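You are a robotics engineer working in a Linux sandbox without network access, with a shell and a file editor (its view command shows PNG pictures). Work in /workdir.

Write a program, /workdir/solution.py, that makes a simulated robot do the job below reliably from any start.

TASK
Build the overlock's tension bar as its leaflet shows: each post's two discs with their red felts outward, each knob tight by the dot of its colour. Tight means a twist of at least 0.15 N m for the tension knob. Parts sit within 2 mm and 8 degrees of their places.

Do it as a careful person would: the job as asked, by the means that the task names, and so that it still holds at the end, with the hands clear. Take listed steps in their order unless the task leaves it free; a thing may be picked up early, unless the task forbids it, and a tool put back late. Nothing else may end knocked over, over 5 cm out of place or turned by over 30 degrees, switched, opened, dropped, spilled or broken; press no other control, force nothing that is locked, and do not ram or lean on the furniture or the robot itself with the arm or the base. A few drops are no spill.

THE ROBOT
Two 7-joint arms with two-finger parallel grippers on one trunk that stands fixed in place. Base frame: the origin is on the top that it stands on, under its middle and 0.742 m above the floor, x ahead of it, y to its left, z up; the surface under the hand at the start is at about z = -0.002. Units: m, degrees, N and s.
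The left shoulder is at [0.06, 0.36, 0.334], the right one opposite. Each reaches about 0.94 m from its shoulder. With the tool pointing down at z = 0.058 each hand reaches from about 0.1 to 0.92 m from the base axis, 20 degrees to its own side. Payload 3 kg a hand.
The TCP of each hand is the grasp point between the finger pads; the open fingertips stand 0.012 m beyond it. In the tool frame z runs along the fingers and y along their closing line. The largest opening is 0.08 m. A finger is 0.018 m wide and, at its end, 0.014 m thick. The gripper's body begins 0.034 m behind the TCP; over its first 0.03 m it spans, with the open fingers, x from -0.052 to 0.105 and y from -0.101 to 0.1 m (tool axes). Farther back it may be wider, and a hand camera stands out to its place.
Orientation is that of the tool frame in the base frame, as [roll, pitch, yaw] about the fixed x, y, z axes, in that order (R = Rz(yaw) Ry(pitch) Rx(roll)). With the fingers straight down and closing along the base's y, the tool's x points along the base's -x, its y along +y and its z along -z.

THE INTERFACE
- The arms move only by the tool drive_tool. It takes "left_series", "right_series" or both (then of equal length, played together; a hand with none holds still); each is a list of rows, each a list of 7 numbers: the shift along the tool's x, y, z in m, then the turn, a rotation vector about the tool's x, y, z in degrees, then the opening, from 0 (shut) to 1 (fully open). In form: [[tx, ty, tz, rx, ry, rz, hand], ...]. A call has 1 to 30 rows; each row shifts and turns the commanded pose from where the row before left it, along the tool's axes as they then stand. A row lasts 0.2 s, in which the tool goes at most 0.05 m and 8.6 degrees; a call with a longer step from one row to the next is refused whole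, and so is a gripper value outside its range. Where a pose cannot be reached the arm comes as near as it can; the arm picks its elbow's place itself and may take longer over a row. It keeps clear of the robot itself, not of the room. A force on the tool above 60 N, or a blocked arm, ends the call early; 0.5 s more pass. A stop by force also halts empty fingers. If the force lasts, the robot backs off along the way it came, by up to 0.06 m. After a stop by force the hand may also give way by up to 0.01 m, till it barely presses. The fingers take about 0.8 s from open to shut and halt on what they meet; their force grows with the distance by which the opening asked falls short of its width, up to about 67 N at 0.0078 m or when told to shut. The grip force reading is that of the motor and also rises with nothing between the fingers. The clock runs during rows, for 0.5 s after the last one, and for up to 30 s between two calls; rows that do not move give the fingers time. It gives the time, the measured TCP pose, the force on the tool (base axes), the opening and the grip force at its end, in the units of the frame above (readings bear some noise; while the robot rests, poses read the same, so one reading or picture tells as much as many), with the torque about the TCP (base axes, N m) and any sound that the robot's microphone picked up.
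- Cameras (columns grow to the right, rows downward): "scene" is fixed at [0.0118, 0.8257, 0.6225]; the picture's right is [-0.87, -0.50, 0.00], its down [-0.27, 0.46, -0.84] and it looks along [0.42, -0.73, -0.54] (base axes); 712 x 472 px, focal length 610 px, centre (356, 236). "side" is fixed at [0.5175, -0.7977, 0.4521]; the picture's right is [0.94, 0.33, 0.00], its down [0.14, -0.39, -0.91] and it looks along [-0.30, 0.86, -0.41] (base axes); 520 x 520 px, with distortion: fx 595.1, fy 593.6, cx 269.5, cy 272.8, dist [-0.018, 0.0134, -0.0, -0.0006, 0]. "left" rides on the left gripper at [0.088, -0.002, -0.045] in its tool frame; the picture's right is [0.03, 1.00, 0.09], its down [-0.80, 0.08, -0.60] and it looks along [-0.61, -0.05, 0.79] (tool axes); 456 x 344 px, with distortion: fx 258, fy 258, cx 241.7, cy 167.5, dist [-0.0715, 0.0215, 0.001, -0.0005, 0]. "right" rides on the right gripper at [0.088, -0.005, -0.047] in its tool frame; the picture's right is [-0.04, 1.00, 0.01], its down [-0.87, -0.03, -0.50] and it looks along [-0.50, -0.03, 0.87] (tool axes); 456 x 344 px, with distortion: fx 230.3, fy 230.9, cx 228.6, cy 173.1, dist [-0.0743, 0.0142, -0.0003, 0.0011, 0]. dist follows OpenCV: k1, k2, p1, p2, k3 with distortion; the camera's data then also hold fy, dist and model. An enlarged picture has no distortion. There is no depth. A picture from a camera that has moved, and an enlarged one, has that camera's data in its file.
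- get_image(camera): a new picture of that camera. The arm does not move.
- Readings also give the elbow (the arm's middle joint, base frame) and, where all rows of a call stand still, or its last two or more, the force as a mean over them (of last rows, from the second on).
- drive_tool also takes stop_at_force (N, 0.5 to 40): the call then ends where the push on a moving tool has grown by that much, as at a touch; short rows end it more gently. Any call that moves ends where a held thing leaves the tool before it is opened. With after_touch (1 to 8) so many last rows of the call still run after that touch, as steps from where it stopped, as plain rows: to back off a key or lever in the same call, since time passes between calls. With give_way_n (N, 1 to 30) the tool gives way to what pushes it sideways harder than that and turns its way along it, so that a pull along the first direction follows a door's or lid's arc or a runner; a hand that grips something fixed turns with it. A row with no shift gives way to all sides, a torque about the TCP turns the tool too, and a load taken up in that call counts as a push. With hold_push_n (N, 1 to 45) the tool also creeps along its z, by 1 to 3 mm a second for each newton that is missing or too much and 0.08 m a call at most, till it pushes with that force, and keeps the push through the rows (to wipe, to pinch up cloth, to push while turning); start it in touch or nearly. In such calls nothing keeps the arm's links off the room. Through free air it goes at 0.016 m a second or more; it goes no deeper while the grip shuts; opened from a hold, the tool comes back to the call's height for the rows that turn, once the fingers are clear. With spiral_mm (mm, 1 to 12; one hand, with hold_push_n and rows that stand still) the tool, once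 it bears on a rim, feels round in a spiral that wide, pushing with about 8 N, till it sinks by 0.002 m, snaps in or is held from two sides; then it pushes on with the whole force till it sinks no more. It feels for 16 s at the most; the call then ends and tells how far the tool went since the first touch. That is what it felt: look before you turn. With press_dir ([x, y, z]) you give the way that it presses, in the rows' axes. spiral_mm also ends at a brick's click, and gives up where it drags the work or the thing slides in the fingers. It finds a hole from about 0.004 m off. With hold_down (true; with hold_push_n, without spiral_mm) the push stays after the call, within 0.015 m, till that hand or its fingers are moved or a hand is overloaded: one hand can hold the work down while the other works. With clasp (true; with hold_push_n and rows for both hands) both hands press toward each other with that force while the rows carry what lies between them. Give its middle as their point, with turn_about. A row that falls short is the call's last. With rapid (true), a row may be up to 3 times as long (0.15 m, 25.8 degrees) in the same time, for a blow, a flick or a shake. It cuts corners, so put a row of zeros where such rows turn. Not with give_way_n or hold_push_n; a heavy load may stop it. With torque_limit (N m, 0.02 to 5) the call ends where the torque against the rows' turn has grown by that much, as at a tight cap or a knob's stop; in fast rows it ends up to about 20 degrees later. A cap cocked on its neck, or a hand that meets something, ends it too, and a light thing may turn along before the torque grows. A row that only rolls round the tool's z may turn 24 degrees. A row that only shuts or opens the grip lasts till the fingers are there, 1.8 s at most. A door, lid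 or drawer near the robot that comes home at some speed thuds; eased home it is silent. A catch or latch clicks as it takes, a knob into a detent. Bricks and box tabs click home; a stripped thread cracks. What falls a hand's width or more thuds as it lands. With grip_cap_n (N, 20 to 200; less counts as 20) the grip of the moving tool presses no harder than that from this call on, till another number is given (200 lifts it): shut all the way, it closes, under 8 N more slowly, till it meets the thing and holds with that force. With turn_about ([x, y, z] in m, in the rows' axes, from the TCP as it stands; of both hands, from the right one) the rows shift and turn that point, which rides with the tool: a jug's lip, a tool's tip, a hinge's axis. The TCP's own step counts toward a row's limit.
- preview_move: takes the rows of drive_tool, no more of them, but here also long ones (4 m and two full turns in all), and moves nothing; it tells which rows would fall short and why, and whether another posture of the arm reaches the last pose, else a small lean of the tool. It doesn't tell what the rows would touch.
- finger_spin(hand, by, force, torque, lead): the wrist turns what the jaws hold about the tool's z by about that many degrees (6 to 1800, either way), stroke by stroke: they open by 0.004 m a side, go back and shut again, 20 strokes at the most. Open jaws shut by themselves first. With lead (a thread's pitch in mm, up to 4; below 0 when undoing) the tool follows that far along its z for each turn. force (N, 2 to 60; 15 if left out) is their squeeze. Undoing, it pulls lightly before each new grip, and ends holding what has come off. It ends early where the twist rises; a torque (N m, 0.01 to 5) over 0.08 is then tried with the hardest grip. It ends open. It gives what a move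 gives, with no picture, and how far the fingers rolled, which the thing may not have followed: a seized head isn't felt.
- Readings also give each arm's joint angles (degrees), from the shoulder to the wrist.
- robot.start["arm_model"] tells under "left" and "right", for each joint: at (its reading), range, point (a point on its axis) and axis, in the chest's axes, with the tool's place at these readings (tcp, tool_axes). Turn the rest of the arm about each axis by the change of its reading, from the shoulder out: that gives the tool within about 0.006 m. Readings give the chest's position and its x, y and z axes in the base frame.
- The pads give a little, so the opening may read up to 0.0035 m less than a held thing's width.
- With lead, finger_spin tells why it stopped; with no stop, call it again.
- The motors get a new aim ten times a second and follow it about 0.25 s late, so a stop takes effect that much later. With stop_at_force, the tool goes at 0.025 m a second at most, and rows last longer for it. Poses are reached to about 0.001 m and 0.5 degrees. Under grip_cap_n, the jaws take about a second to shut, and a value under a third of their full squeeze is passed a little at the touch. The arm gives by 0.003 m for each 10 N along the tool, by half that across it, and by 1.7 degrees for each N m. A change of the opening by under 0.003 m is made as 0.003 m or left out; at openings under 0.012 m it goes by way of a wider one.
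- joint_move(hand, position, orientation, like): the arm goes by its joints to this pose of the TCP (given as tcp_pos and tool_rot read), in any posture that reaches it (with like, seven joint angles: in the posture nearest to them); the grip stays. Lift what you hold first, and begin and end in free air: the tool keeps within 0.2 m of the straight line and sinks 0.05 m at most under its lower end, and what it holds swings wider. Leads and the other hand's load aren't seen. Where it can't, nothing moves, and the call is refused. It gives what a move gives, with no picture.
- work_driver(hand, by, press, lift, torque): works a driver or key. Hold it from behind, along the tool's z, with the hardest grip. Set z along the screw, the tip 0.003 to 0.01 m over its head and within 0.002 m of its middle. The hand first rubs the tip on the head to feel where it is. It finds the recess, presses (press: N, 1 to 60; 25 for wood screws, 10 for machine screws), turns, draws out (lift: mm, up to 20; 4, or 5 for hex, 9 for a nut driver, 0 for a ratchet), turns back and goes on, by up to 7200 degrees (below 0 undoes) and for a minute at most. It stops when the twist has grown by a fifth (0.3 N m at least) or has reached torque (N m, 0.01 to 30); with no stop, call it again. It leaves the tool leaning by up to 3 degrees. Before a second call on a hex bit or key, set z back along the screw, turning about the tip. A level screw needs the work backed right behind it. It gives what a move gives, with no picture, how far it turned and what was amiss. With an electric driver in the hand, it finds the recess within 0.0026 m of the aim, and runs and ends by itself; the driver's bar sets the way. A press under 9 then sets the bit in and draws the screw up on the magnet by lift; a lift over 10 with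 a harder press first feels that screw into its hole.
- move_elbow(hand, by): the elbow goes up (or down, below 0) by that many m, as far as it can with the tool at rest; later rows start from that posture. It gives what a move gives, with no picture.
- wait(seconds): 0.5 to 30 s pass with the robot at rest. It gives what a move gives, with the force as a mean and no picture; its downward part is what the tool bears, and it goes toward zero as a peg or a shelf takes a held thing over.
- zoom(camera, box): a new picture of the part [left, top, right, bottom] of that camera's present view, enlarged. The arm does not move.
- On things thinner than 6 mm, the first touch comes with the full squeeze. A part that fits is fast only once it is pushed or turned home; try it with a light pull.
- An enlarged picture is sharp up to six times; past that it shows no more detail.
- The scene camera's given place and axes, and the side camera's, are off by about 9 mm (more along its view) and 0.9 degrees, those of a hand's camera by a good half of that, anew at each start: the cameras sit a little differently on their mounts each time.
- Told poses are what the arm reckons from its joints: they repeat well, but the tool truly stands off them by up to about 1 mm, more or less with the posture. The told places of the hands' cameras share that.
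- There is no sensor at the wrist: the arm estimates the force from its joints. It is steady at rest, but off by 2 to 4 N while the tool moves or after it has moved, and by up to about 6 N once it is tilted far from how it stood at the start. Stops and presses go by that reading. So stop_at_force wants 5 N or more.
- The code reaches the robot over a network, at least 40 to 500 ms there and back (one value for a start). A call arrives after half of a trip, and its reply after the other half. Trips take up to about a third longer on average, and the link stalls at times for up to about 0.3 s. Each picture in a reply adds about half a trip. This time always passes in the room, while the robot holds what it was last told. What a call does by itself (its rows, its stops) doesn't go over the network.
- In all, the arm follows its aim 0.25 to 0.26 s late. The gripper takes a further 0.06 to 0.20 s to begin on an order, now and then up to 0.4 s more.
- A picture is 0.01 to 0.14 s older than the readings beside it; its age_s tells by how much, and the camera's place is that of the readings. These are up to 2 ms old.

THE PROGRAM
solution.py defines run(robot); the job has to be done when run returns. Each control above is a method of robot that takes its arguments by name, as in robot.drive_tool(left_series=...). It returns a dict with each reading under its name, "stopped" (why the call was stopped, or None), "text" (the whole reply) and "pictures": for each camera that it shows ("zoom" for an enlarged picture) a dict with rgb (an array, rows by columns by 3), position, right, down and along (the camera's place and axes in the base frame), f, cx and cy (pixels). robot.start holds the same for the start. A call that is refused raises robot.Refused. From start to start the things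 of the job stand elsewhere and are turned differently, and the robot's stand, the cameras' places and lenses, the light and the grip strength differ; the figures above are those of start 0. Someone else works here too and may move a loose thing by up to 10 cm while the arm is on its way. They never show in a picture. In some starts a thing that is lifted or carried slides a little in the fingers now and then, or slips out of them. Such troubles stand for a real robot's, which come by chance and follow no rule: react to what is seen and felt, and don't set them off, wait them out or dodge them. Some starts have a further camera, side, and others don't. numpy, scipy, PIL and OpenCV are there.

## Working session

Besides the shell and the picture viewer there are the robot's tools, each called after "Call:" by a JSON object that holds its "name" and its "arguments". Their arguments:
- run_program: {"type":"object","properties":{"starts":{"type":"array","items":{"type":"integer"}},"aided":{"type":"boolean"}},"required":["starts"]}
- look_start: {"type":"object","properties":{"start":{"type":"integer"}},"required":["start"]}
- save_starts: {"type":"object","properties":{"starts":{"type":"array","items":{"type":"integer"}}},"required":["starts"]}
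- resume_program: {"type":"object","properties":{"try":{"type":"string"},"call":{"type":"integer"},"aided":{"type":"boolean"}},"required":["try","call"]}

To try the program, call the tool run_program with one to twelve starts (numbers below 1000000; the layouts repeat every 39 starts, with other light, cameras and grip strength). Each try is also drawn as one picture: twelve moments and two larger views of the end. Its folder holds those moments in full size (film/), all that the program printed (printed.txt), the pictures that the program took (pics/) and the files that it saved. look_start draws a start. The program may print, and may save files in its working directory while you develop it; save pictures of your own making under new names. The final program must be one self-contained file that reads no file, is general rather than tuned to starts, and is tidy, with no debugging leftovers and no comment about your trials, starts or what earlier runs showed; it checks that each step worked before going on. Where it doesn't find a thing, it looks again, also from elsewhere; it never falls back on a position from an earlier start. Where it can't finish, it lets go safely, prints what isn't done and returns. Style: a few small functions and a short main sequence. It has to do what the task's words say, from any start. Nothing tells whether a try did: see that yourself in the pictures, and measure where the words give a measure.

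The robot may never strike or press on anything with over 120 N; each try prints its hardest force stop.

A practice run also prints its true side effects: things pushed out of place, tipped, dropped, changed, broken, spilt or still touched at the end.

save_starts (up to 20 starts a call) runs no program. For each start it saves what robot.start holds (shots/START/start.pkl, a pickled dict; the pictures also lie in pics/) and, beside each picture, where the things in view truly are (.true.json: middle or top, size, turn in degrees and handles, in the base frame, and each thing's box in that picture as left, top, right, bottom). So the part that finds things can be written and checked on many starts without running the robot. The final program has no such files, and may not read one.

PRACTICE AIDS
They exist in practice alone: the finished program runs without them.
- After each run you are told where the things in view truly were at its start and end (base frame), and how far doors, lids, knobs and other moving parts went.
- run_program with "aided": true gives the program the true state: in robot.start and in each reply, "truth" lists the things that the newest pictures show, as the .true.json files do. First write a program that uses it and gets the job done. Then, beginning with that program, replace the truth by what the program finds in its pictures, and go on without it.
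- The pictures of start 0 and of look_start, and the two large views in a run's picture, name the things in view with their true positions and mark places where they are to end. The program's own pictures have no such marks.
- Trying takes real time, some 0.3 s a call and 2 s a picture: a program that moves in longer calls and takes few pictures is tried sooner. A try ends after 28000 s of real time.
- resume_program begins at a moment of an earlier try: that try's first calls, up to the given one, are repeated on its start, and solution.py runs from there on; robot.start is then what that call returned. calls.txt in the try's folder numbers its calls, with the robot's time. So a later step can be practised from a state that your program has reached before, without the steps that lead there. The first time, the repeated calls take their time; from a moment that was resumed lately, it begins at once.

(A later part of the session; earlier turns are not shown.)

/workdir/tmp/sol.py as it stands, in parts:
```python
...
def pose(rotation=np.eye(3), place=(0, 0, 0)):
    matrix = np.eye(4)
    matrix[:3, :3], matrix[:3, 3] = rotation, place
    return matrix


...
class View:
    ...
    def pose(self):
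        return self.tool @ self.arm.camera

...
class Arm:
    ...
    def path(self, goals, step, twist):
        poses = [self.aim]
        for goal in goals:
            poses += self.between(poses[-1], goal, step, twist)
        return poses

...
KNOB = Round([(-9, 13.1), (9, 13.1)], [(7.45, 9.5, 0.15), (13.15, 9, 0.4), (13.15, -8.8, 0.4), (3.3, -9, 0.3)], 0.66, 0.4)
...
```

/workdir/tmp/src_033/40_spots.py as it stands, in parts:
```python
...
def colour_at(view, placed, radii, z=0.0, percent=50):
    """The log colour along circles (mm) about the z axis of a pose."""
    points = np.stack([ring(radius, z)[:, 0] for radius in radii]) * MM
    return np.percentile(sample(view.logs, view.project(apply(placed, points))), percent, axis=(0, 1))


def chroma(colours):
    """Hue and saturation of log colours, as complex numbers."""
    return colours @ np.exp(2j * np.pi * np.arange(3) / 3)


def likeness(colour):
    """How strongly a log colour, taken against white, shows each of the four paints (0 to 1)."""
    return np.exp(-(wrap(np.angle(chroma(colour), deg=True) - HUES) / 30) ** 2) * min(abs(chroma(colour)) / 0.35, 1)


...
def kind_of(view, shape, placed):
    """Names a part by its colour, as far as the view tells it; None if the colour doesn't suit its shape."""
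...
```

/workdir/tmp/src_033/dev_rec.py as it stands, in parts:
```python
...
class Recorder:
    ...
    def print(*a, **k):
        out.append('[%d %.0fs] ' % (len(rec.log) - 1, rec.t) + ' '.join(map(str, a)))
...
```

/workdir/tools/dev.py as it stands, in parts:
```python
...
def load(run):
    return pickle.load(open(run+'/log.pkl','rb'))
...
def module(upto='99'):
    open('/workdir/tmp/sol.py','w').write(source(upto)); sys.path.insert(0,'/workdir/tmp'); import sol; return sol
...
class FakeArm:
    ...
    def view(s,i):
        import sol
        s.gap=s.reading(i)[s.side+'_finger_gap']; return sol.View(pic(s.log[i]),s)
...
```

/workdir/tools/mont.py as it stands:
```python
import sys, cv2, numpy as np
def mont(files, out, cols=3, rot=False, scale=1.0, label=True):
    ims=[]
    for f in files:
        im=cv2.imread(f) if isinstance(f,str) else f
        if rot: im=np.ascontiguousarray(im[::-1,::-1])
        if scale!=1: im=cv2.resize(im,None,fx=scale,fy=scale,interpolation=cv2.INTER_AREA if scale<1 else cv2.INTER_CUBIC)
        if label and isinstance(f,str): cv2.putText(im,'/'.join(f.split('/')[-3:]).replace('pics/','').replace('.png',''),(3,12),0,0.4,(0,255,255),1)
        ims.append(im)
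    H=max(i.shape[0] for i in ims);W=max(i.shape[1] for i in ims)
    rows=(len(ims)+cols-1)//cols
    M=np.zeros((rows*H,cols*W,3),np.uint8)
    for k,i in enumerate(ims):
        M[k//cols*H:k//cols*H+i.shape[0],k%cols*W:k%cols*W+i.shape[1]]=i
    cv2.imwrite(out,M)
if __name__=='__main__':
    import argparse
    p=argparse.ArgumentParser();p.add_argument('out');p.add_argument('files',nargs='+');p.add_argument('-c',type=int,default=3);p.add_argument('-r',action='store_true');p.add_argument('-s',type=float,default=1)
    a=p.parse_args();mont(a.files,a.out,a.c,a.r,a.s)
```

```bash
cd /workdir && cat src/40_spots.py src/50_bench.py
```

```text
# ---------------------------------------------------------------- finding the things in pictures

WORK_AREA = np.stack(np.mgrid[80:640, -620:620], -1) * MM
HUES, LEAST_CHROMA = np.array([50, 358, 140, 218]), (0.6, 0.4, 0.2, 0.3)


def spots(view, z, radii, least):
    """Middles of round things with one of these radii (mm) near a level, the plainest first."""
    places = np.dstack([WORK_AREA, np.full(WORK_AREA.shape[:2], z)])
    pixels = view.project(places)
    logs = sample(view.logs, pixels)
    grain = ((cv2.Sobel(logs, -1, 0, 1) + 1j * cv2.Sobel(logs, -1, 1, 0)) ** 2).sum(2)
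    grain *= view.shows(pixels) / (abs(grain) + 0.02)
    offsets = np.arange(-18, 19)[:, None] + 1j * np.arange(-18, 19)
    roundness = 0
    for radius in radii:
        band = np.exp(-(abs(offsets) - radius) ** 2 / 4)
        kernel = band / band.sum() * np.exp(2j * np.angle(offsets))
        roundness = np.maximum(roundness, cv2.filter2D(grain.real, -1, kernel.real) + cv2.filter2D(grain.imag, -1, kernel.imag))
    peaks = (roundness == ndimage.maximum_filter(roundness, 25)) & (roundness > least)
    found = places[peaks][np.argsort(-roundness[peaks])]
    return found[view.sees(found)]


def bare_places(view, z):
    """Places on a level in the middle of the table, with how much the colour varies about each."""
    places = np.mgrid[200:420:30, -240:241:30, 0:1].reshape(3, -1).T * MM + UP * z
    places = places[view.sees(places)]
    patch = np.mgrid[-24:25:1.5, -24:25:1.5, 0:1].reshape(3, -1).T * MM
    return places, np.ptp(sample(view.logs, view.project(places[:, None] + patch)), axis=1).max(1)


def colour_at(view, placed, radii, z=0.0, percent=50):
    """The log colour along circles (mm) about the z axis of a pose."""
    points = np.stack([ring(radius, z)[:, 0] for radius in radii]) * MM
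    return np.percentile(sample(view.logs, view.project(apply(placed, points))), percent, axis=(0, 1))


def chroma(colours):
    """Hue and saturation of log colours, as complex numbers."""
    return colours @ np.exp(2j * np.pi * np.arange(3) / 3)


def likeness(colour):
    """How strongly a log colour, taken against white, shows each of the four paints (0 to 1)."""
    return np.exp(-(wrap(np.angle(chroma(colour), deg=True) - HUES) / 30) ** 2) * min(abs(chroma(colour)) / 0.35, 1)


def find_bar(view, z):
    """The rough pose of the bar, whose top is near level z, from the row of its dots; None if it is not in view."""
    places = spots(view, z, [8], 0.3)[:40]
    paints = np.array([likeness(colour_at(view, pose(place=p), [2, 4]) - colour_at(view, pose(place=p), [12.5], percent=65)) for p in places])
    most, row = 2.2, None
    for a, b in itertools.permutations(places, 2):
        if abs(length(b - a) - 62 * MM) < 8 * MM:
            gaps = length(places - (a + np.outer([-1, 0, 1, 2], b - a))[:, None])
            votes = paints[gaps.argmin(1), range(4)] * (gaps.min(1) < 5 * MM)
            if votes.sum() > most:
                most, row = votes.sum(), np.polyfit(DOTS[:, 0], places[gaps.argmin(1)], 1, w=votes)
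    if row is None:
        return None
    along, middle = row
    return pose(turn(UP * bearing_of(along)), view.eye + (middle - view.eye) / length(along)) @ pose(place=-DOTS.mean(0))


def stereo_points(a, b):
    """The places of the features that two views share."""
    sift = cv2.SIFT_create(contrastThreshold=0.015)
    (keys_a, looks_a), (keys_b, looks_b) = (sift.detectAndCompute(cv2.cvtColor(v.rgb, cv2.COLOR_RGB2GRAY), None) for v in (a, b))
    if not keys_a or not keys_b:
        return np.zeros((0, 3))
    pairs = cv2.BFMatcher(crossCheck=True).match(looks_a, looks_b)
    rays_a, rays_b = a.rays([keys_a[m.queryIdx].pt for m in pairs]), b.rays([keys_b[m.trainIdx].pt for m in pairs])
    normals = np.cross(rays_a, rays_b)
    depths = (np.cross(b.eye - a.eye, rays_b) * normals).sum(1) / np.maximum(length(normals) ** 2, 1e-9)
    meet = (abs(unit(normals) @ (b.eye - a.eye)) < 3 * MM) & (depths > 0.15) & (depths < 0.9)
    return (a.eye + rays_a * depths[:, None])[meet]


def find_leaflets(views, table):
    """The plane (normal and offset) of the leaflets, which lean back by 30 degrees; None if the views don't show it."""
    points = np.concatenate([stereo_points(a, b) for a, b in zip(views, views[1:])])
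    points = points[(points[:, 2] > table + 0.03) & (points[:, 0] > 0.3)]
    most, plane = 15, None
    for bearing in np.arange(-30, 30, 0.5):
        normal = turn(UP * bearing) @ turn([0, -60, 0]) @ UP
        offsets = points @ normal
        votes = np.exp(-((offsets[:, None] - offsets) / (3 * MM)) ** 2).sum(1)
        if votes.max(initial=0) > most:
            most, plane = votes.max(), (normal, offsets[votes.argmax()])
    return plane


@dataclass(eq=False)
class Part:
    shape: Round
    kind: str
    pose: np.ndarray
    score: float

    @property
    def place(self):
        return self.pose[:3, 3]

    @property
    def axis(self):
        return self.pose[:3, 2] if angle_between(self.pose[:3, 2], UP) > 6 else UP


def spring_kind(view, placed):
    """Light and shade play on a spring's cap, but the wall of its bore stays black or light."""
    eye = apply(inverse(placed), view.eye)
    if 12 < angle_between(eye, UP) < 65:
        wall = colour_at(view, placed @ pose(place=unit(eye * [1, 1, 0]) * -1.8 * MM), [0.4, 0.8], 8) - view.arm.white
        return "white spring" if wall.mean() > -1.35 else "black spring"
    cap = colour_at(view, placed, [5, 6, 7], 8) - view.arm.white
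    return "black spring" if cap.mean() < -0.7 and angle_between(eye, UP) < 65 else "spring"


def kind_of(view, shape, placed):
    """Names a part by its colour, as far as the view tells it; None if the colour doesn't suit its shape."""
    if shape is SPRING:
        return spring_kind(view, placed)
    if shape in (FELT_UP, DOME_UP):
        red = likeness(colour_at(view, placed, [7.5, 9, 10.5], 2, 35) - view.arm.white)[1] > 0.4
        return "disc" if red == (shape is FELT_UP) else None
    points = apply(placed, np.stack([ring(10.5, z)[:, 0] for z in (8, 0)]) * MM)
    colours = sample(view.logs, view.project(points)).reshape(-1, 3) - view.arm.white
    vivid = colours[np.argsort(abs(chroma(colours)))[len(colours) * 4 // 5]]
    if shape is KNOB.flipped:
        vivid = colour_at(view, placed, [12], 9) - view.arm.white
    paint = likeness(vivid).argmax()
    return f"{COLOURS[paint]} knob" if likeness(vivid)[paint] > 0.3 and abs(chroma(vivid)) > LEAST_CHROMA[paint] else None


def tilted(tilt, count):
    return [turn(UP * bearing) @ turn([0, tilt, 0]) for bearing in np.arange(count) * 360 / count]


UPRIGHT = [(shape, np.eye(3)) for shape in (FELT_UP, DOME_UP, SPRING, KNOB, KNOB.flipped)]
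TOPPLED = ([(shape, axes) for shape, _ in UPRIGHT for axes in tilted(17, 6) + tilted(35, 12)]
           + [(shape, axes) for shape in (SPRING, KNOB) for axes in tilted(90, 25)])


def identify(view, place):
    """The part near a place that explains a view best, however it lies; None if there is none."""
    def promise(guess):
        shape, placed = guess[0], pose(guess[1], place)
        outline = apply(placed, shape.outline(view, placed)[0])[::2]
        return best_shift(view, outline, 10 * MM, 0.8 * MM)[1] if len(outline) > 15 else 0

    def explain(shape, axes, play):
        placed, score = catch(shape, pose(axes, place), view, [5, 5, 6, play, play, play], 11 * MM, depths=(0,))
        return Part(shape, kind_of(view, shape, placed), placed, score)

    parts = [explain(*guess, 2) for guess in UPRIGHT]
    if not any(part.kind and part.score > 0.8 for part in parts):
        parts += [explain(*guess, 8) for guess in sorted(TOPPLED, key=promise)[-8:]]
    parts = [part for part in parts if part.kind and part.score > part.shape.least]
    return max(parts, key=lambda part: part.score + 0.05 * (part.axis is UP), default=None)


# ---------------------------------------------------------------- the work place, and getting about in it

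def column(place, radius, height):
    """Points on the flank of an upright cylinder."""
    levels = np.linspace(height, 0, int(height / 0.02) + 1, endpoint=False)
    return np.concatenate([ring(radius, z, int(8 + radius / 0.004))[:, 0] + place for z in levels])


def hand_boxes(opening):
    """Low and high corners of the hand's body, its plug, camera and wrist, and the fingers' tips and roots."""
    y = opening / MM / 2
    body = [[(-32, -103, -95), (32, 103, -34)], [(-52, -40, -95), (-32, 40, -34)],
            [(32, -20, -85), (110, 20, -42)], [(-55, -55, -290), (55, 55, -95)]]
    finger = np.array([[(-9, y, -8), (9, y + 17, 12)], [(-11, y, -34), (11, y + 27, -8)]])
    return np.sort(np.concatenate([body, finger, finger * [1, -1, 1]]), axis=1) * MM


class Bench:
    """What the robot knows of its work place."""

    def __init__(self, robot):
        self.robot = robot
        self.arms = [Arm(robot, side) for side in ("left", "right")]
        self.bar, self.home, self.bar_shape, self.leaflets = None, None, BarShape(), None
        self.parts, self.tried = [], []
        self.held, self.gripped = None, None

    @property
    def table(self):
        return self.bar[2, 3] - BAR_TOP

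    def other(self, arm):
        return self.arms[arm is self.arms[0]]

    def on_post(self, index, height):
        return apply(self.bar, FEET[index] + UP * height)

    def obstacles(self, arm, target=None):
        """Points on all that the hand has to keep clear of, but for what stands right at a target."""
        top = [(x, y, 0) for x in np.linspace(-128, 128, 27) for y in np.linspace(-43, 35, 9)]
        guides = [(x + side, 25.5, z) for x in FEET[:, 0] / MM for side in (-5, 5) for z in (8, 16)]
        things = [apply(self.bar, np.array(top + guides) * MM), column(UP * self.table, 0.075, 0.12)]
        for foot, stack in zip(apply(self.bar, FEET), self.bar_shape.stacks):
            things += [column(foot, 3 * MM, POSTS[0, 2]), column(foot, 13.5 * MM, stack)]
        things += [apply(part.pose, part.shape.edges[::5, 0] * MM) for part in self.parts]
        things += [column(other.base, 0.098, 0.4) for other in self.arms] + [column(self.other(arm).base + UP * 0.17, 0.135, 0.23)]
        return np.concatenate([points for points in things if target is None or length((points - target)[:, :2]).max() > 19 * MM])

    def clearance(self, tool, opening, obstacles):
        """The hand's least distance from the obstacles, the leaflets and the boards; below 0 where they meet."""
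        boxes = hand_boxes(opening)
        local = apply(inverse(tool), obstacles)
        local = local[length(local[:, :2]) < 0.14, None]
        outside = np.maximum(boxes[:, 0] - local, local - boxes[:, 1])
        gaps = length(np.maximum(outside, 0)) + np.minimum(outside.max(-1), 0)
        corners = apply(tool, boxes[:, list(itertools.product((0, 1), repeat=3)), range(3)])
        normal, offset = self.leaflets
        return min(gaps.min(initial=1), (corners @ normal).min() - offset - 3 * MM, corners[:4, :, 2].min() - self.table - BOARD)


def holding(held, place, heading, axis=UP):
    """The tool's pose that puts a part (held: its pose in the tool) at a place, with its axis along a direction."""
    rotation = swing(UP, axis) @ swing(hanging(heading) @ held[:3, 2], UP) @ hanging(heading)
    return pose(rotation, place - rotation @ held[:3, 3])


def strain(arm, tool):
    """How awkward a pose's distance is for an arm."""
    return np.interp(arm.reach(tool), [0.15, 0.16, 0.2, NEAREST_REACH - MM, NEAREST_REACH, 0.38, 0.62, 0.77, 0.81],
                     [50, 3.5, 2.8, 2.8, 1, 0, 0, 2.5, 50])


def awkwardness(bench, arm, tool, opening, obstacles):
    """How badly a pose suits an arm: by its reach, its wrist's range, the room about the hand and earlier failures."""
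    twist = abs(wrap(arm.polar(tool)[3] - arm.middle_heading(tool, arm.reach(tool) < NEAREST_REACH)))
    room = bench.clearance(tool, opening, obstacles) / MM
    failures = sum(other is arm and length((old - tool)[:3, 3]) < 0.02 and length(turn_of(inverse(old) @ tool)) < 35 for other, old in bench.tried)
    return (strain(arm, tool) + np.interp(twist, [0, 110, 145, 170], [0, 0.5, 2, 50])
            + np.interp(room, [-20, 0, 2, 8], [80, 8, 2.5, 0]) + 2 * failures)


def route(bench, arm, goal):
    """Way points: up, across at a height that is clear, and down to the goal."""
    if arm.tucked:
        outward = [unit((tool[:3, 3] - arm.base) * [1, 1, 0]) * (TUCKED_REACH - arm.polar(tool)[0]) for tool in (arm.aim, goal)]
        return [raised(shifted(tool, way), TRAVEL_HEIGHT) for tool, way in zip((arm.aim, goal), outward)] + [goal]
    obstacles = bench.obstacles(arm)
    for height in np.arange(TRAVEL_HEIGHT, 0.3, 0.03):
        ways = [backed(arm.aim, height), backed(goal, height)]
        rooms = [bench.clearance(tool, arm.opening, obstacles) for tool in (ways[0], *arm.between(*ways, 0.03, 12))]
        if min(rooms) >= min(10 * MM, rooms[0] - 3 * MM, rooms[-1] - 3 * MM):
            break
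    return ways + [goal]


def go_to_middle(bench, arm):
    _, bearing, _, heading = arm.polar(arm.aim) * arm.sign
    arm.go(*route(bench, arm, arm.at(0.33, -40, 0.19, heading - bearing)))


def untuck(bench, arm):
    """Brings a tucked arm or a strayed elbow back to the usual posture, over the middle of the table."""
    if arm.tucked:
        arm.move(route(bench, arm, arm.aim)[0])
        arm.swing_to(TUCKED_JOINTS)
        arm.swing_to(USUAL_JOINTS)
    elif max(abs(arm.joints[[2, 4]])) > 60:
        print("   strayed", arm.side, arm.joints)  # DEV
        go_to_middle(bench, arm)
        arm.swing_to(USUAL_JOINTS)


def tuck(bench, arm, tool):
    """Tucks an arm, and swings it round by its joints till it faces a pose."""
    if arm.tucked:
        arm.move(route(bench, arm, arm.aim)[0])
    else:
        go_to_middle(bench, arm)
        arm.swing_to(TUCKED_JOINTS)
    _, bearing, _, heading = (arm.polar(tool) - arm.polar(arm.tool_at(TUCKED_JOINTS))) * arm.sign
    arm.swing_to(TUCKED_JOINTS + [-bearing, 0, 0, 0, 0, 0, np.clip(heading - bearing, -160, 160)])
    print("   tucked", arm.side, arm.joints)  # DEV


def park(bench, arm):
    if length(arm.place - arm.rest[:3, 3]) > 0.02:
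        untuck(bench, arm)
        arm.go(*route(bench, arm, arm.rest))


def use(bench, arm, tool=None):
    """Sends the other arm to rest, and gives this one the posture that suits a pose."""
    park(bench, bench.other(arm))
    bench.arm = arm
    if tool is not None and arm.reach(tool) < NEAREST_REACH:
        tuck(bench, arm, tool)
    else:
        untuck(bench, arm)


def approach(bench, options, opening, hover):
    """Takes the best of some options (arm, pose, extra cost) that is in reach, and readies its arm."""
    obstacles = {arm: bench.obstacles(arm, tool[:3, 3]) for arm, tool in {arm: tool for arm, tool, _ in options[::-1]}.items()}
    costs = [awkwardness(bench, arm, tool, opening, obstacles[arm]) + extra for arm, tool, extra in options]
    for index in np.argsort(costs)[:40]:
        arm, tool, _ = options[index]
        if costs[index] < 30:
            use(bench, arm, tool)
            if arm.can_reach(*route(bench, arm, shifted(tool, UP * hover)), tool):
                print("  option", arm.side, "cost %.1f (best %.1f) reach %.2f lean %.0f room %.1f" % (costs[index], min(costs), arm.reach(tool), angle_between(tool[:3, 2], -UP), bench.clearance(tool, opening, obstacles[arm]) * 1000), arm.polar(tool))  # DEV
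                bench.tried.append((arm, tool))
                return tool
    bench.tried.append(options[0][:2])
    raise Trouble("no hand can get there")
```

```bash
cd /workdir && cat src/60_survey.py src/80_main.py src/dev_rec.py
```

```text
# ---------------------------------------------------------------- getting to know the work place

STRIPS = (0.08, 0.24, 0.40)
COARSE_TO_FINE = (3, 2, 1, 0.6, 0.4, 0.35)


def lookout(arm, x, y, ahead=5):
    """The tool's pose in which its camera is high over this place and looks down, and so many degrees ahead."""
    axis = arm.camera[:3, 2]
    tool = pose(hanging(0, np.degrees(np.arctan2(-axis[0], axis[2])) - ahead))
    return shifted(tool, [x, y, 0.37] - apply(tool, arm.camera[:3, 3]))


def sight_bar(bench):
    """The bar's pose as the arm in use sees it from where it is, with the views; None if it doesn't see it."""
    arm = bench.arm
    rough = find_bar(arm.overview(), BAR_TOP)
    if rough is None:
        return None
    views = [arm.look(apply(rough, middle), 0.03) for middle in (DOTS + POSTS) / 2]
    placed, score = fit(bench.bar_shape, rough, views, [3, 3, 3, 1, 1, 1], reaches=COARSE_TO_FINE)
    print("  bar seen", arm.side, fmt(placed), "%.2f" % score)  # DEV
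    return (placed, views) if score > 0.4 else None


def seek_bar(bench):
    arm = bench.arm
    for x, y in [(0.3, 0.08), (0.25, 0), (0.33, -0.1), (0.27, 0.2)]:
        goal = lookout(arm, x, y * arm.sign)
        arm.go(*(route(bench, arm, goal) if bench.leaflets else [goal]))
        sight = sight_bar(bench)
        if sight:
            return sight
    raise Trouble("the bar is not to be seen")


def levelled(placed):
    return pose(turn(UP * bearing_of(placed[:, 0])), placed[:3, 3])


def solve_camera(arm, sights):
    """The camera's pose in the hand that makes the sights of the bar agree; the first, far one counts less."""
    marks, first = np.r_[DOTS, POSTS], levelled(sights[0][0])
    seen = [(views[0].tool, apply(inverse(views[0].pose) @ placed, marks)) for placed, views in sights]

    def errors(change):
        camera, bar = nudged(arm.mount, change[:6]), nudged(first, [*change[6:9], 0, 0, change[9]])
        gaps = np.array([apply(tool @ camera, points) - apply(bar, marks) for tool, points in seen]) / MM
        return np.r_[0.3 * gaps[0].ravel(), gaps[1:].ravel(), change[:3] / 20, change[3:6] / 1.5]

    return nudged(arm.mount, optimize.least_squares(errors, np.zeros(10)).x[:6])


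def align_with_fingers(arm):
    """Settles the camera's height and roll in the hand, which the sights of the bar leave loose."""
    views = [arm.look(apply(arm.pose, [0.009, side * (arm.gap / 2 + 0.005), 0.008]), 0.014) for side in (-1, 1)]
    tool = views[0].tool
    placed, score = best(fit(FingersShape(), shifted(tool, UP * dz * MM), views, [0.5, 0.5, 2, 0.01, 0.01, 0.01]) for dz in range(-5, 6))
    print("  fingers", fmt(inverse(tool) @ placed), "%.2f" % score)  # DEV
    if score > 0.6:
        arm.camera = inverse(placed) @ tool @ arm.camera


def calibrate(bench):
    """Finds the bar, and from several sights of it how the camera of the arm in use truly sits and what it sees as white."""
    arm = bench.arm
    sights = [seek_bar(bench)]
    rough = sights[0][0]
    for twist in (45, 125, -35):
        rotation = hanging(arm.middle_heading(rough, False) + twist * arm.sign)
        arm.go(pose(rotation, rough[:3, 3] + UP * 0.16))
        sights += filter(None, [sight_bar(bench)])
    require(len(sights) > 2, "the bar is not to be seen from close by")
    placed, views = sights[-1]
    seen = inverse(views[0].pose) @ placed
    arm.camera = solve_camera(arm, sights)
    align_with_fingers(arm)
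    bench.bar = bench.home = levelled(views[0].pose @ seen)
    arm.white = np.median([colour_at(view, bench.bar @ pose(place=dot), [11], percent=65) for view, dot in zip(views, DOTS)], 0)
    print("CAL", arm.side, (inverse(arm.mount) @ arm.camera)[:3, 3] * 1000, turn_of(inverse(arm.mount) @ arm.camera), fmt(views[0].pose @ seen), arm.white)  # DEV
    bench.robot.keep(arm.side, (arm.camera, arm.white))  # DEV


def scan(bench, x, y, width=0.095, least=0.42):
    """Looks down from a place, and lists anew the loose parts on the strip of table that runs under it."""
    use(bench, bench.arms[0 if y > 0 else 1])
    arm = bench.arm
    arm.opening = FULL_GAP
    arm.go(*route(bench, arm, lookout(arm, x, y)))
    view, (normal, offset) = arm.overview(), bench.leaflets
    places = spots(view, bench.table + 0.02, [9, 13], least)
    places = places[(abs(places[:, 1] - y) < width) & (places @ normal > offset + 5 * MM)]
    places = places[length(places[:, None] - apply(bench.bar, DOTS)).min(1) > 4 * MM]
    bench.parts = [part for part in bench.parts if abs(part.place[1] - y) > width - 0.01 or not view.sees(part.place[None])[0]]
    for place in places[:24]:
        part = identify(arm.look(place, 0.028), view.on_level(view.project(place), bench.table + 0.014))
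        if part and length((apply(bench.bar, FEET) - part.place)[:, :2]).min() > 16 * MM:
            print("    spot", part.kind, name(part), fmt(part.pose), "%.2f" % part.score, check(bench, part))  # DEV
            twins = [other for other in bench.parts if length((other.place - part.place)[:2]) < 14 * MM]
            bench.parts = [other for other in bench.parts if other not in twins] + [max(twins + [part], key=lambda twin: twin.score)]


def survey(bench):
    """Clears the view, and lets each arm find the bar, the leaflets and the parts on its side."""
    for arm in bench.arms:
        arm.opening = FULL_GAP
        arm.go(raised(arm.aim, arm.rest[2, 3]), arm.rest)
    views = []
    for arm in bench.arms:
        use(bench, arm)
        for y in STRIPS[::-1]:
            arm.go(lookout(arm, 0.3, y * arm.sign, ahead=35))
            views.append(arm.overview())
        calibrate(bench)
        bench.leaflets = find_leaflets(views, bench.table)
        require(bench.leaflets, "the leaflets are not to be seen")
        print("LEAF", bench.leaflets)  # DEV
        for y in STRIPS:
            scan(bench, 0.3, y * arm.sign)


def find(bench, kind, shape):
    """The loose part that suits best; where none is known for sure, it looks again, first nearby and then from other places."""
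    def doubt(part):
        failures = sum(length((tool[:3, 3] - part.place)[:2]) < 0.02 for _, tool in bench.tried)
        return (part.shape is not shape) + failures / 3 + (part.kind != kind) / 3 + (1 - part.score) / 2

    strips = sorted([*STRIPS, *np.negative(STRIPS)], key=lambda y: abs(y - bench.arm.place[1]))
    scans = [(0.3, y) for y in strips] + [(x, y * stretch, 0.2, 0.3) for x, stretch in ((0.25, 0.7), (0.35, 1.15)) for y in strips]
    for count, where in enumerate(scans):
        part = min((part for part in bench.parts if kind.endswith(part.kind)), key=doubt, default=None)
        if part and (doubt(part) < 1 or count >= len(strips)):
            return part
        scan(bench, *where)
    raise Trouble(f"no {kind} is to be seen")


# ---------------------------------------------------------------- the job

SPRINGS = {"yellow": "black", "red": "black", "green": "white", "blue": "white"}


def leaflet_steps():
    """The leaflet's steps in their order: what each is, its function and its arguments."""
    for layer, shape in (("disc", DOME_UP), ("disc", FELT_UP), ("{spring} spring", SPRING), ("{colour} knob", KNOB)):
        for index, colour in enumerate(COLOURS):
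            kind = layer.format(spring=SPRINGS[colour], colour=colour)
            which = {DOME_UP: "lower ", FELT_UP: "upper "}.get(shape, "")
            yield f"the {which}{kind} on the {colour} post", mount, kind, shape, index
            if shape is KNOB:
                yield f"tightening the {kind}", tighten, index


def leave(bench):
    if bench.held:
        set_down(bench)
    use(bench, bench.arm)
    park(bench, bench.arm)


def run(robot):
    bench, steps = Bench(robot), list(leaflet_steps())
    try:
        survey(bench)
        print("PARTS", len(bench.parts), *sorted("%s:%.2f" % (p.kind[:4], p.score) for p in bench.parts))  # DEV
        if STOP == "survey": return  # DEV
        while steps:
            persist(bench, *steps[0])
            del steps[0]
    except (Trouble, robot.Refused) as trouble:
        print(f"Giving up: {trouble}. Not done:", ", ".join(step[0] for step in steps))
    with suppress(Trouble, robot.Refused):
        if bench.leaflets:
            persist(bench, "getting clear", leave)
    print("DONE" if not steps else "FAILED")  # DEV


import pickle as _pickle, time as _time, traceback as _tb
class Recorder:
    def __init__(s, robot):
        s._r = robot; s.start = robot.start; s.Refused = robot.Refused; s.log = [('start', {}, s._pack(robot.start), None)]; s.tag = None; s.kept = {}; s.truth = robot.start.get('truth'); s.t = 0
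    def _pack(s, r):
        r = dict(r); r['pictures'] = {k: dict(v, rgb=cv2.imencode('.jpg', v['rgb'], [cv2.IMWRITE_JPEG_QUALITY, 96, cv2.IMWRITE_JPEG_SAMPLING_FACTOR, cv2.IMWRITE_JPEG_SAMPLING_FACTOR_444])[1].tobytes()) for k, v in r.get('pictures', {}).items()}
        return r
    def __getattr__(s, name):
        f = getattr(s._r, name)
        def call(**kw):
            try: r = f(**kw)
            except s._r.Refused as e:
                s.log.append((name, kw, {'refused': str(e)}, s.tag)); raise
            s.log.append((name, kw, s._pack(r), s.tag)); s.truth = r.get('truth'); s.t = r.get('t', s.t); s.last = r
            return r
        return call
    def keep(s, key, value): s.kept[key] = value
    def save(s):
        _pickle.dump(s.kept, open('kept.pkl', 'wb'))
        _pickle.dump(s.log, open('log.pkl', 'wb'))
def fmt(P): return '%s ax %s' % ((P[:3, 3] * 1000).round(2), np.degrees(np.arcsin(P[:2, 2])).round(1))
def name(p): return {FELT_UP: 'felt', DOME_UP: 'dome', SPRING: 'spri', KNOB: 'knob'}.get(p.shape, 'bonk')
def extra(r): return " ".join(l for l in r["text"].split("\n") if not l.startswith(("left", "right", "chest", "truth", "t:")))[:300]
def check(bench, part):
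    T = [t for t in bench.robot.truth or [] if 'centre' in t]
    if not T: return ''
    t = min(T, key=lambda t: length(t['centre'] - part.place)); d = (part.place - t['centre']) * 1000
    return 'TRUE %s %s %s' % (t['name'], t['tilt'], d.round(1)) if length(d[:2]) < 15 else 'TRUE none'
_run = run
def run(robot):
    np.set_printoptions(precision=4, suppress=True, linewidth=200)
    rec = Recorder(robot); t0 = _time.time()
    import builtins, io
    global print
    out = []
    def print(*a, **k):
        out.append('[%d %.0fs] ' % (len(rec.log) - 1, rec.t) + ' '.join(map(str, a)))
    try: _run(rec)
    except Exception: out.append(_tb.format_exc()); out.append('CRASH ' + out[-1].strip().split('\n')[-1])
    finally:
        rec.save(); open('out.txt', 'w').write('\n'.join(out) + '\n'); builtins.print('real %.0f s' % (_time.time() - t0), out[-1][:100] if out else '')
```

```bash
cd /workdir && cat tools/tail.sh && tools/tail.sh runs/035_start15 405 470 170; cat tools/show.py; cat tmp/exp_drop2.py
```

```text
#!/bin/bash
# tail.sh RUN from to : the log without routine lines
awk -v a=$2 -v b=$3 '{n=substr($1,2)+0} n>=a && n<=b && !/creep [1-9]|settle|bar \[.*yaw|   down|   seen|stop:/ && !(/spot/ && / (0|180) \[/ && !/bonk/) && !(/held/ && p) {print} {if (/held/) p=1; else if (/gap|MOUNT/) p=0}' $1/out.txt | sed 's/ on bar.*//; s/  */ /g' | cut -c1-${4:-120}
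[420 512s] option right cost 7.2 (best 7.2) reach 0.65 lean 20 room 12.7 [ 0.6714 78.6631 0.0151 150. ]
[424 524s] other yellow knob knob [188.53 299.25 2.24] ax [ 0. -0.1] 0.73 TRUE tension knob 180 [ 0.5 -0.8 1.2]
[424 524s] the yellow knob: it lies differently
[426 528s] MOUNT yellow knob 0 knob
[427 528s] option right cost 8.8 (best 8.8) reach 0.63 lean 20 room 8.0 [ 0.669 78.6728 0.0138 135. ]
[429 530s] other yellow knob bonk [187.85 299.26 3.1 ] ax [0.3 0.2] 0.97 TRUE tension knob 180 [-0.1 -0.7 2.1]
[429 530s] the yellow knob: it lies differently
[431 532s] MOUNT yellow knob 0 knob
[436 544s] spot yellow knob bonk [188.36 300.67 3.7 ] ax [-0.1 0.1] 0.95 TRUE tension knob 180 [0.4 0.7 2.7]
[437 544s] spot blue knob knob [368.59 282.83 5.2 ] ax [0.6 0.7] 0.92 TRUE none
[446 553s] spot red knob knob [444.77 41.32 6.96] ax [-46.6 -43.4] 0.94 TRUE tension knob 90 [-1.2 0.3 3. ]
[449 553s] spot white spring spri [466.8 -19.81 2.77] ax [-50.7 39.3] 0.87 TRUE looper spring 90 [-2.2 0.2 2.8]
import sys; sys.path.insert(0,'/workdir/tools')
from dev import *
log=load(sys.argv[1]); ix=[]
for a in sys.argv[2:]:
    ix+=list(range(int(a.split('-')[0]),int(a.split('-')[-1])+1))
ims=[bgr(cv2.resize(pic(log[i])['rgb'],(400,300)),i) for i in ix if i<len(log) and log[i][0]=='zoom']
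mont(ims,'/workdir/tmp/a.png',min(4,len(ims)))
def spill(bench, kind, shape, place, heading, pitch, flip=False):
    print("SPILL", kind, pitch, flip)
    if not bench.held: pick(bench, kind, shape, 1)
    if flip and bench.held.shape is shape: turn_over(bench)
    arm = bench.arm; untuck(bench, arm)
    place = np.array(place); heading = bearing_of(place - arm.base) + heading * arm.sign
    arm.go(*route(bench, arm, pose(hanging(heading), raised(pose(place=place), 0.19)[:3, 3])), pose(hanging(heading, pitch), raised(pose(place=place), 0.19)[:3, 3]), pose(hanging(heading, pitch), place))
    arm.set_opening(0.04); bench.held = None
    arm.go(raised(arm.aim, 0.19), pose(hanging(heading), raised(arm.aim, 0.19)[:3, 3]))
def free_places(bench):
    obs = bench.obstacles(bench.arms[0]); obs = obs[obs[:, 2] < 0.1][:, :2]; out = []
    grid = np.array([(x, y) for x in np.arange(0.24, 0.45, 0.01) for y in np.arange(-0.22, 0.22, 0.01)])
    n, o = bench.leaflets
    for _ in range(6):
        d = np.minimum(length(grid[:, None] - obs).min(1), grid @ n[:2] - o - 0.03)
        out.append(grid[d.argmax()]); obs = np.r_[obs, out]
    return out
def run(robot):
    bench = Bench(robot); survey(bench); P = free_places(bench); print("PLACES", P)
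    jobs = [("black spring", SPRING, [*P[0], 0.19], -70, -75), ("yellow knob", KNOB, [*P[1], 0.19], -70, -78), ("disc", DOME_UP, [*P[2], 0.08], 0, 0), ("disc", FELT_UP, [*P[3], 0.08], 0, 0),
            ("white spring", SPRING, [*P[4], 0.19], -70, -80), ("red knob", KNOB, [*P[5], 0.19], -70, -70)]
    for job in jobs:
        try: spill(bench, *job)
        except Trouble as t: print("!", t); withdraw(bench); leave(bench)
    print("SPILT")
    for y in (0.24, 0.08, -0.08, -0.24): scan(bench, 0.3, y)
    bench.keepers = [p for p in bench.parts if min(length(p.place[:2] - q) for q in P[:6]) < 0.04]
    for p in bench.parts: p.score = 1 if p in bench.keepers else 0.01
    for kind, shape, i in (("disc", DOME_UP, 0), ("disc", FELT_UP, 0), ("black spring", SPRING, 0), ("white spring", SPRING, 1), ("yellow knob", KNOB, 0), ("red knob", KNOB, 1)):
        try: persist(bench, "the " + kind, mount, kind, shape, i)
        except Trouble as t: print("!", t); leave(bench)
    global slide_on
    old = slide_on
    def slide_on(bench, mouth, depth):
        arm = bench.arm; out = []
        for k in range(40):
            arm.creep(mouth, (2 * MM,))
            st = arm.move(shifted(arm.aim, UP * (mouth[2, 3] - 3 * MM - arm.place[2])), step=1.5 * MM, stop_at_force=20, **({"grip_cap_n": 25} if k >= 20 else {}))
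            out.append('%s%.0f' % ('' if not st else '!!' if 'limit' in st else '!', bench.robot.last[arm.side + '_wrist_force'][2]))
            arm.move(raised(arm.aim, mouth[2, 3] + 4 * MM), step=0.003)
        print("POKES", arm.joints, *out)
        return old(bench, mouth, depth)
    persist(bench, "the knob", mount, "green knob", KNOB, 2)
    leave(bench); print("DONE")
```

```bash
cd /workdir && grep -n "^\[4[12][0-9] " runs/035_start15/out.txt | cut -c1-160; python3 tools/show.py runs/035_start15 424 429 436; cat tools/dev.py
```

```text
226:[410 506s]     spot disc dome [ 383.03 -266.     10.15] ax [-0.6 -0.6] 0.90 TRUE tension disc 0 [ 0.  -0.  -0.9]
227:[414 512s]     spot disc felt [ 390.76 -317.67   10.24] ax [-0.5 -0.3] 0.95 TRUE tension disc 180 [-0.2  0.3 -0.8]
228:[415 512s]     spot green knob knob [ 404.14 -412.      0.93] ax [ 0.5 -0.3] 0.94 TRUE tension knob 0 [-0.9  0.  -0.1]
229:[416 512s]     spot disc dome [ 301.25 -330.07   10.99] ax [-0.3 -0.8] 0.95 TRUE tension disc 0 [-0.8 -0.1 -0. ]
230:[417 512s]     spot disc dome [ 397.95 -368.69   10.04] ax [-1.2 -0.7] 0.91 TRUE tension disc 0 [-0.   0.3 -1. ]
231:[420 512s]   option right cost 7.2 (best 7.2) reach 0.65 lean 20 room 12.7 [  0.6714  78.6631   0.0151 150.    ]
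232:[422 522s]    seen yellow knob [188.14 299.36   2.95] ax [ 0.  -0.2] 0.97
233:[424 524s]    seen None [188.08 299.53   1.93] ax [-0.9  0.5] 0.96
234:[424 524s]    other yellow knob knob [188.53 299.25   2.24] ax [ 0.  -0.1] 0.73 TRUE tension knob 180 [ 0.5 -0.8  1.2]
235:[424 524s] the yellow knob: it lies differently
236:[426 528s] MOUNT yellow knob 0 knob
237:[427 528s]   option right cost 8.8 (best 8.8) reach 0.63 lean 20 room 8.0 [  0.669   78.6728   0.0138 135.    ]
238:[429 530s]    seen yellow knob [188.09 298.98   3.3 ] ax [0.3 0.3] 0.73
239:[429 530s]    other yellow knob bonk [187.85 299.26   3.1 ] ax [0.3 0.2] 0.97 TRUE tension knob 180 [-0.1 -0.7  2.1]
240:[429 530s] the yellow knob: it lies differently
import sys, glob, pickle, re, cv2, numpy as np
sys.path.insert(0,'/workdir/tools')
from mont import mont
np.set_printoptions(precision=3,suppress=True,linewidth=200)
def load(run):
    return pickle.load(open(run+'/log.pkl','rb'))
def pic(entry,cam='zoom'):
    p=entry[2]['pictures'][cam]; return dict(p,rgb=cv2.imdecode(np.frombuffer(p['rgb'],np.uint8),1))
def start_of(log):
    s=dict(log[0][2]); s['pictures']={k:pic(log[0],k) for k in s['pictures']}; return s
class Stub:
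    def __init__(s,log): s.start=start_of(log)
def bgr(im,text=None):
    im=np.ascontiguousarray(im[:,:,::-1]); im=cv2.resize(im,(456,344)) if abs(im.shape[0]-344)>20 and text=='fit' else im
    if text: cv2.putText(im,str(text),(3,22),0,0.7,(0,255,255),2)
    return im
def source(upto='99'):
    return ''.join(open(f).read() for f in sorted(glob.glob('/workdir/src/[0-9]*.py')) if f.split('/')[-1][:2]<=upto)
def module(upto='99'):
    open('/workdir/tmp/sol.py','w').write(source(upto)); sys.path.insert(0,'/workdir/tmp'); import sol; return sol
CAL0={'left':[0.314,-0.074,-0.589,-4.036,-0.079,-5.451,237.184,22.64,19.263,81.303],'right':[-0.101,0.384,-0.291,1.997,2.343,-4.327,236.893,22.243,19.324,81.015]}
def draw(v,pts,im=None,col=(0,255,0),k=1):
    if im is None: im=cv2.resize(bgr(v.rgb),None,fx=k,fy=k,interpolation=cv2.INTER_CUBIC)
    for p in v.project(pts).reshape(-1,2):
        if np.abs(p).max()<5000: cv2.circle(im,tuple(np.int32(((p+0.5)*k-0.5)*16)),12,col,-1,cv2.LINE_AA,4)
    return im
class FakeArm:
    def __init__(s,log,side,C=np.eye(4)):
        import sol
        s.log,s.side=log,side
        e=[e for e in log if side in e[2].get('pictures',{})][0]
        s.mount=sol.inverse(s.tool(0))@sol.told_pose(e[2]['pictures'][side]); s.camera=s.mount@C
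    def reading(s,i):
        while 'left_tcp_pos' not in s.log[i][2]: i-=1
        return s.log[i][2]
    def tool(s,i):
        import sol
        r=s.reading(i); return sol.pose(sol.Rotation.from_euler('xyz',r[s.side+'_tool_rot'],degrees=True).as_matrix(),r[s.side+'_tcp_pos'])
    def view(s,i):
        import sol
        s.gap=s.reading(i)[s.side+'_finger_gap']; return sol.View(pic(s.log[i]),s)
def cal(x):
    import sol
    x=np.array(x); return sol.pose(sol.turn(x[:3]),x[3:6]*0.001)
def fmt(P):
    return '%s ax %s'%((P[:3,3]*1000).round(2),np.degrees(np.arcsin(P[:2,2])).round(1))
```

View /workdir/tmp/a.png

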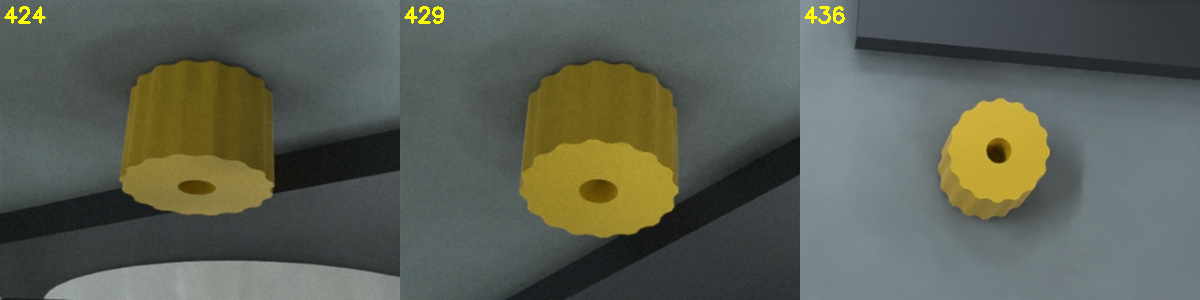

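```bash
cd /workdir && cat tools/ed.py && cat > tmp/t_kind.py <<'EOF'
import sys; sys.path.insert(0,'/workdir/tools')
from dev import *
sol=module(); 
run='runs/035_start15'; log=load(run); kept=pickle.load(open(run+'/kept.pkl','rb'))
arm=FakeArm(log,'right'); arm.camera,arm.white=kept['right']
for i,p in ((422,[188.14,299.36,2.95]),(424,[188.08,299.53,1.93]),(429,[187.85,299.26,3.1])):
    v=arm.view(i); P=sol.pose(place=np.array(p)*1e-3)
    rim=sol.colour_at(v,P,[12],9)-arm.white
    print(i, abs(sol.chroma(rim)), sol.likeness(rim), sol.kind_of(v,sol.KNOB,P), sol.kind_of(v,sol.KNOB.flipped,P))
EOF
python3 tmp/t_kind.py; diff tmp/src_032/40_spots.py src/40_spots.py
```

```text
class F:
    def __init__(s,n):
        import glob; s.p=glob.glob('/workdir/src/'+n+'*')[0]; s.s=open(s.p).read()
    def rep(s,a,b):
        assert s.s.count(a)>=1,(s.p,a); s.s=s.s.replace(a,b); open(s.p,'w').write(s.s); return s
    def span(s,a,b,new):
        i=s.s.index(a); j=s.s.index(b,i+1) if b else len(s.s); s.s=s.s[:i]+new+s.s[j:]; open(s.p,'w').write(s.s); return s
422 0.8681797337262724 [0.998 0.043 0.    0.   ] yellow knob yellow knob
424 0.5845138190671003 [0.996 0.061 0.    0.   ] yellow knob None
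429 0.9023779217534484 [0.998 0.042 0.    0.   ] yellow knob yellow knob
```

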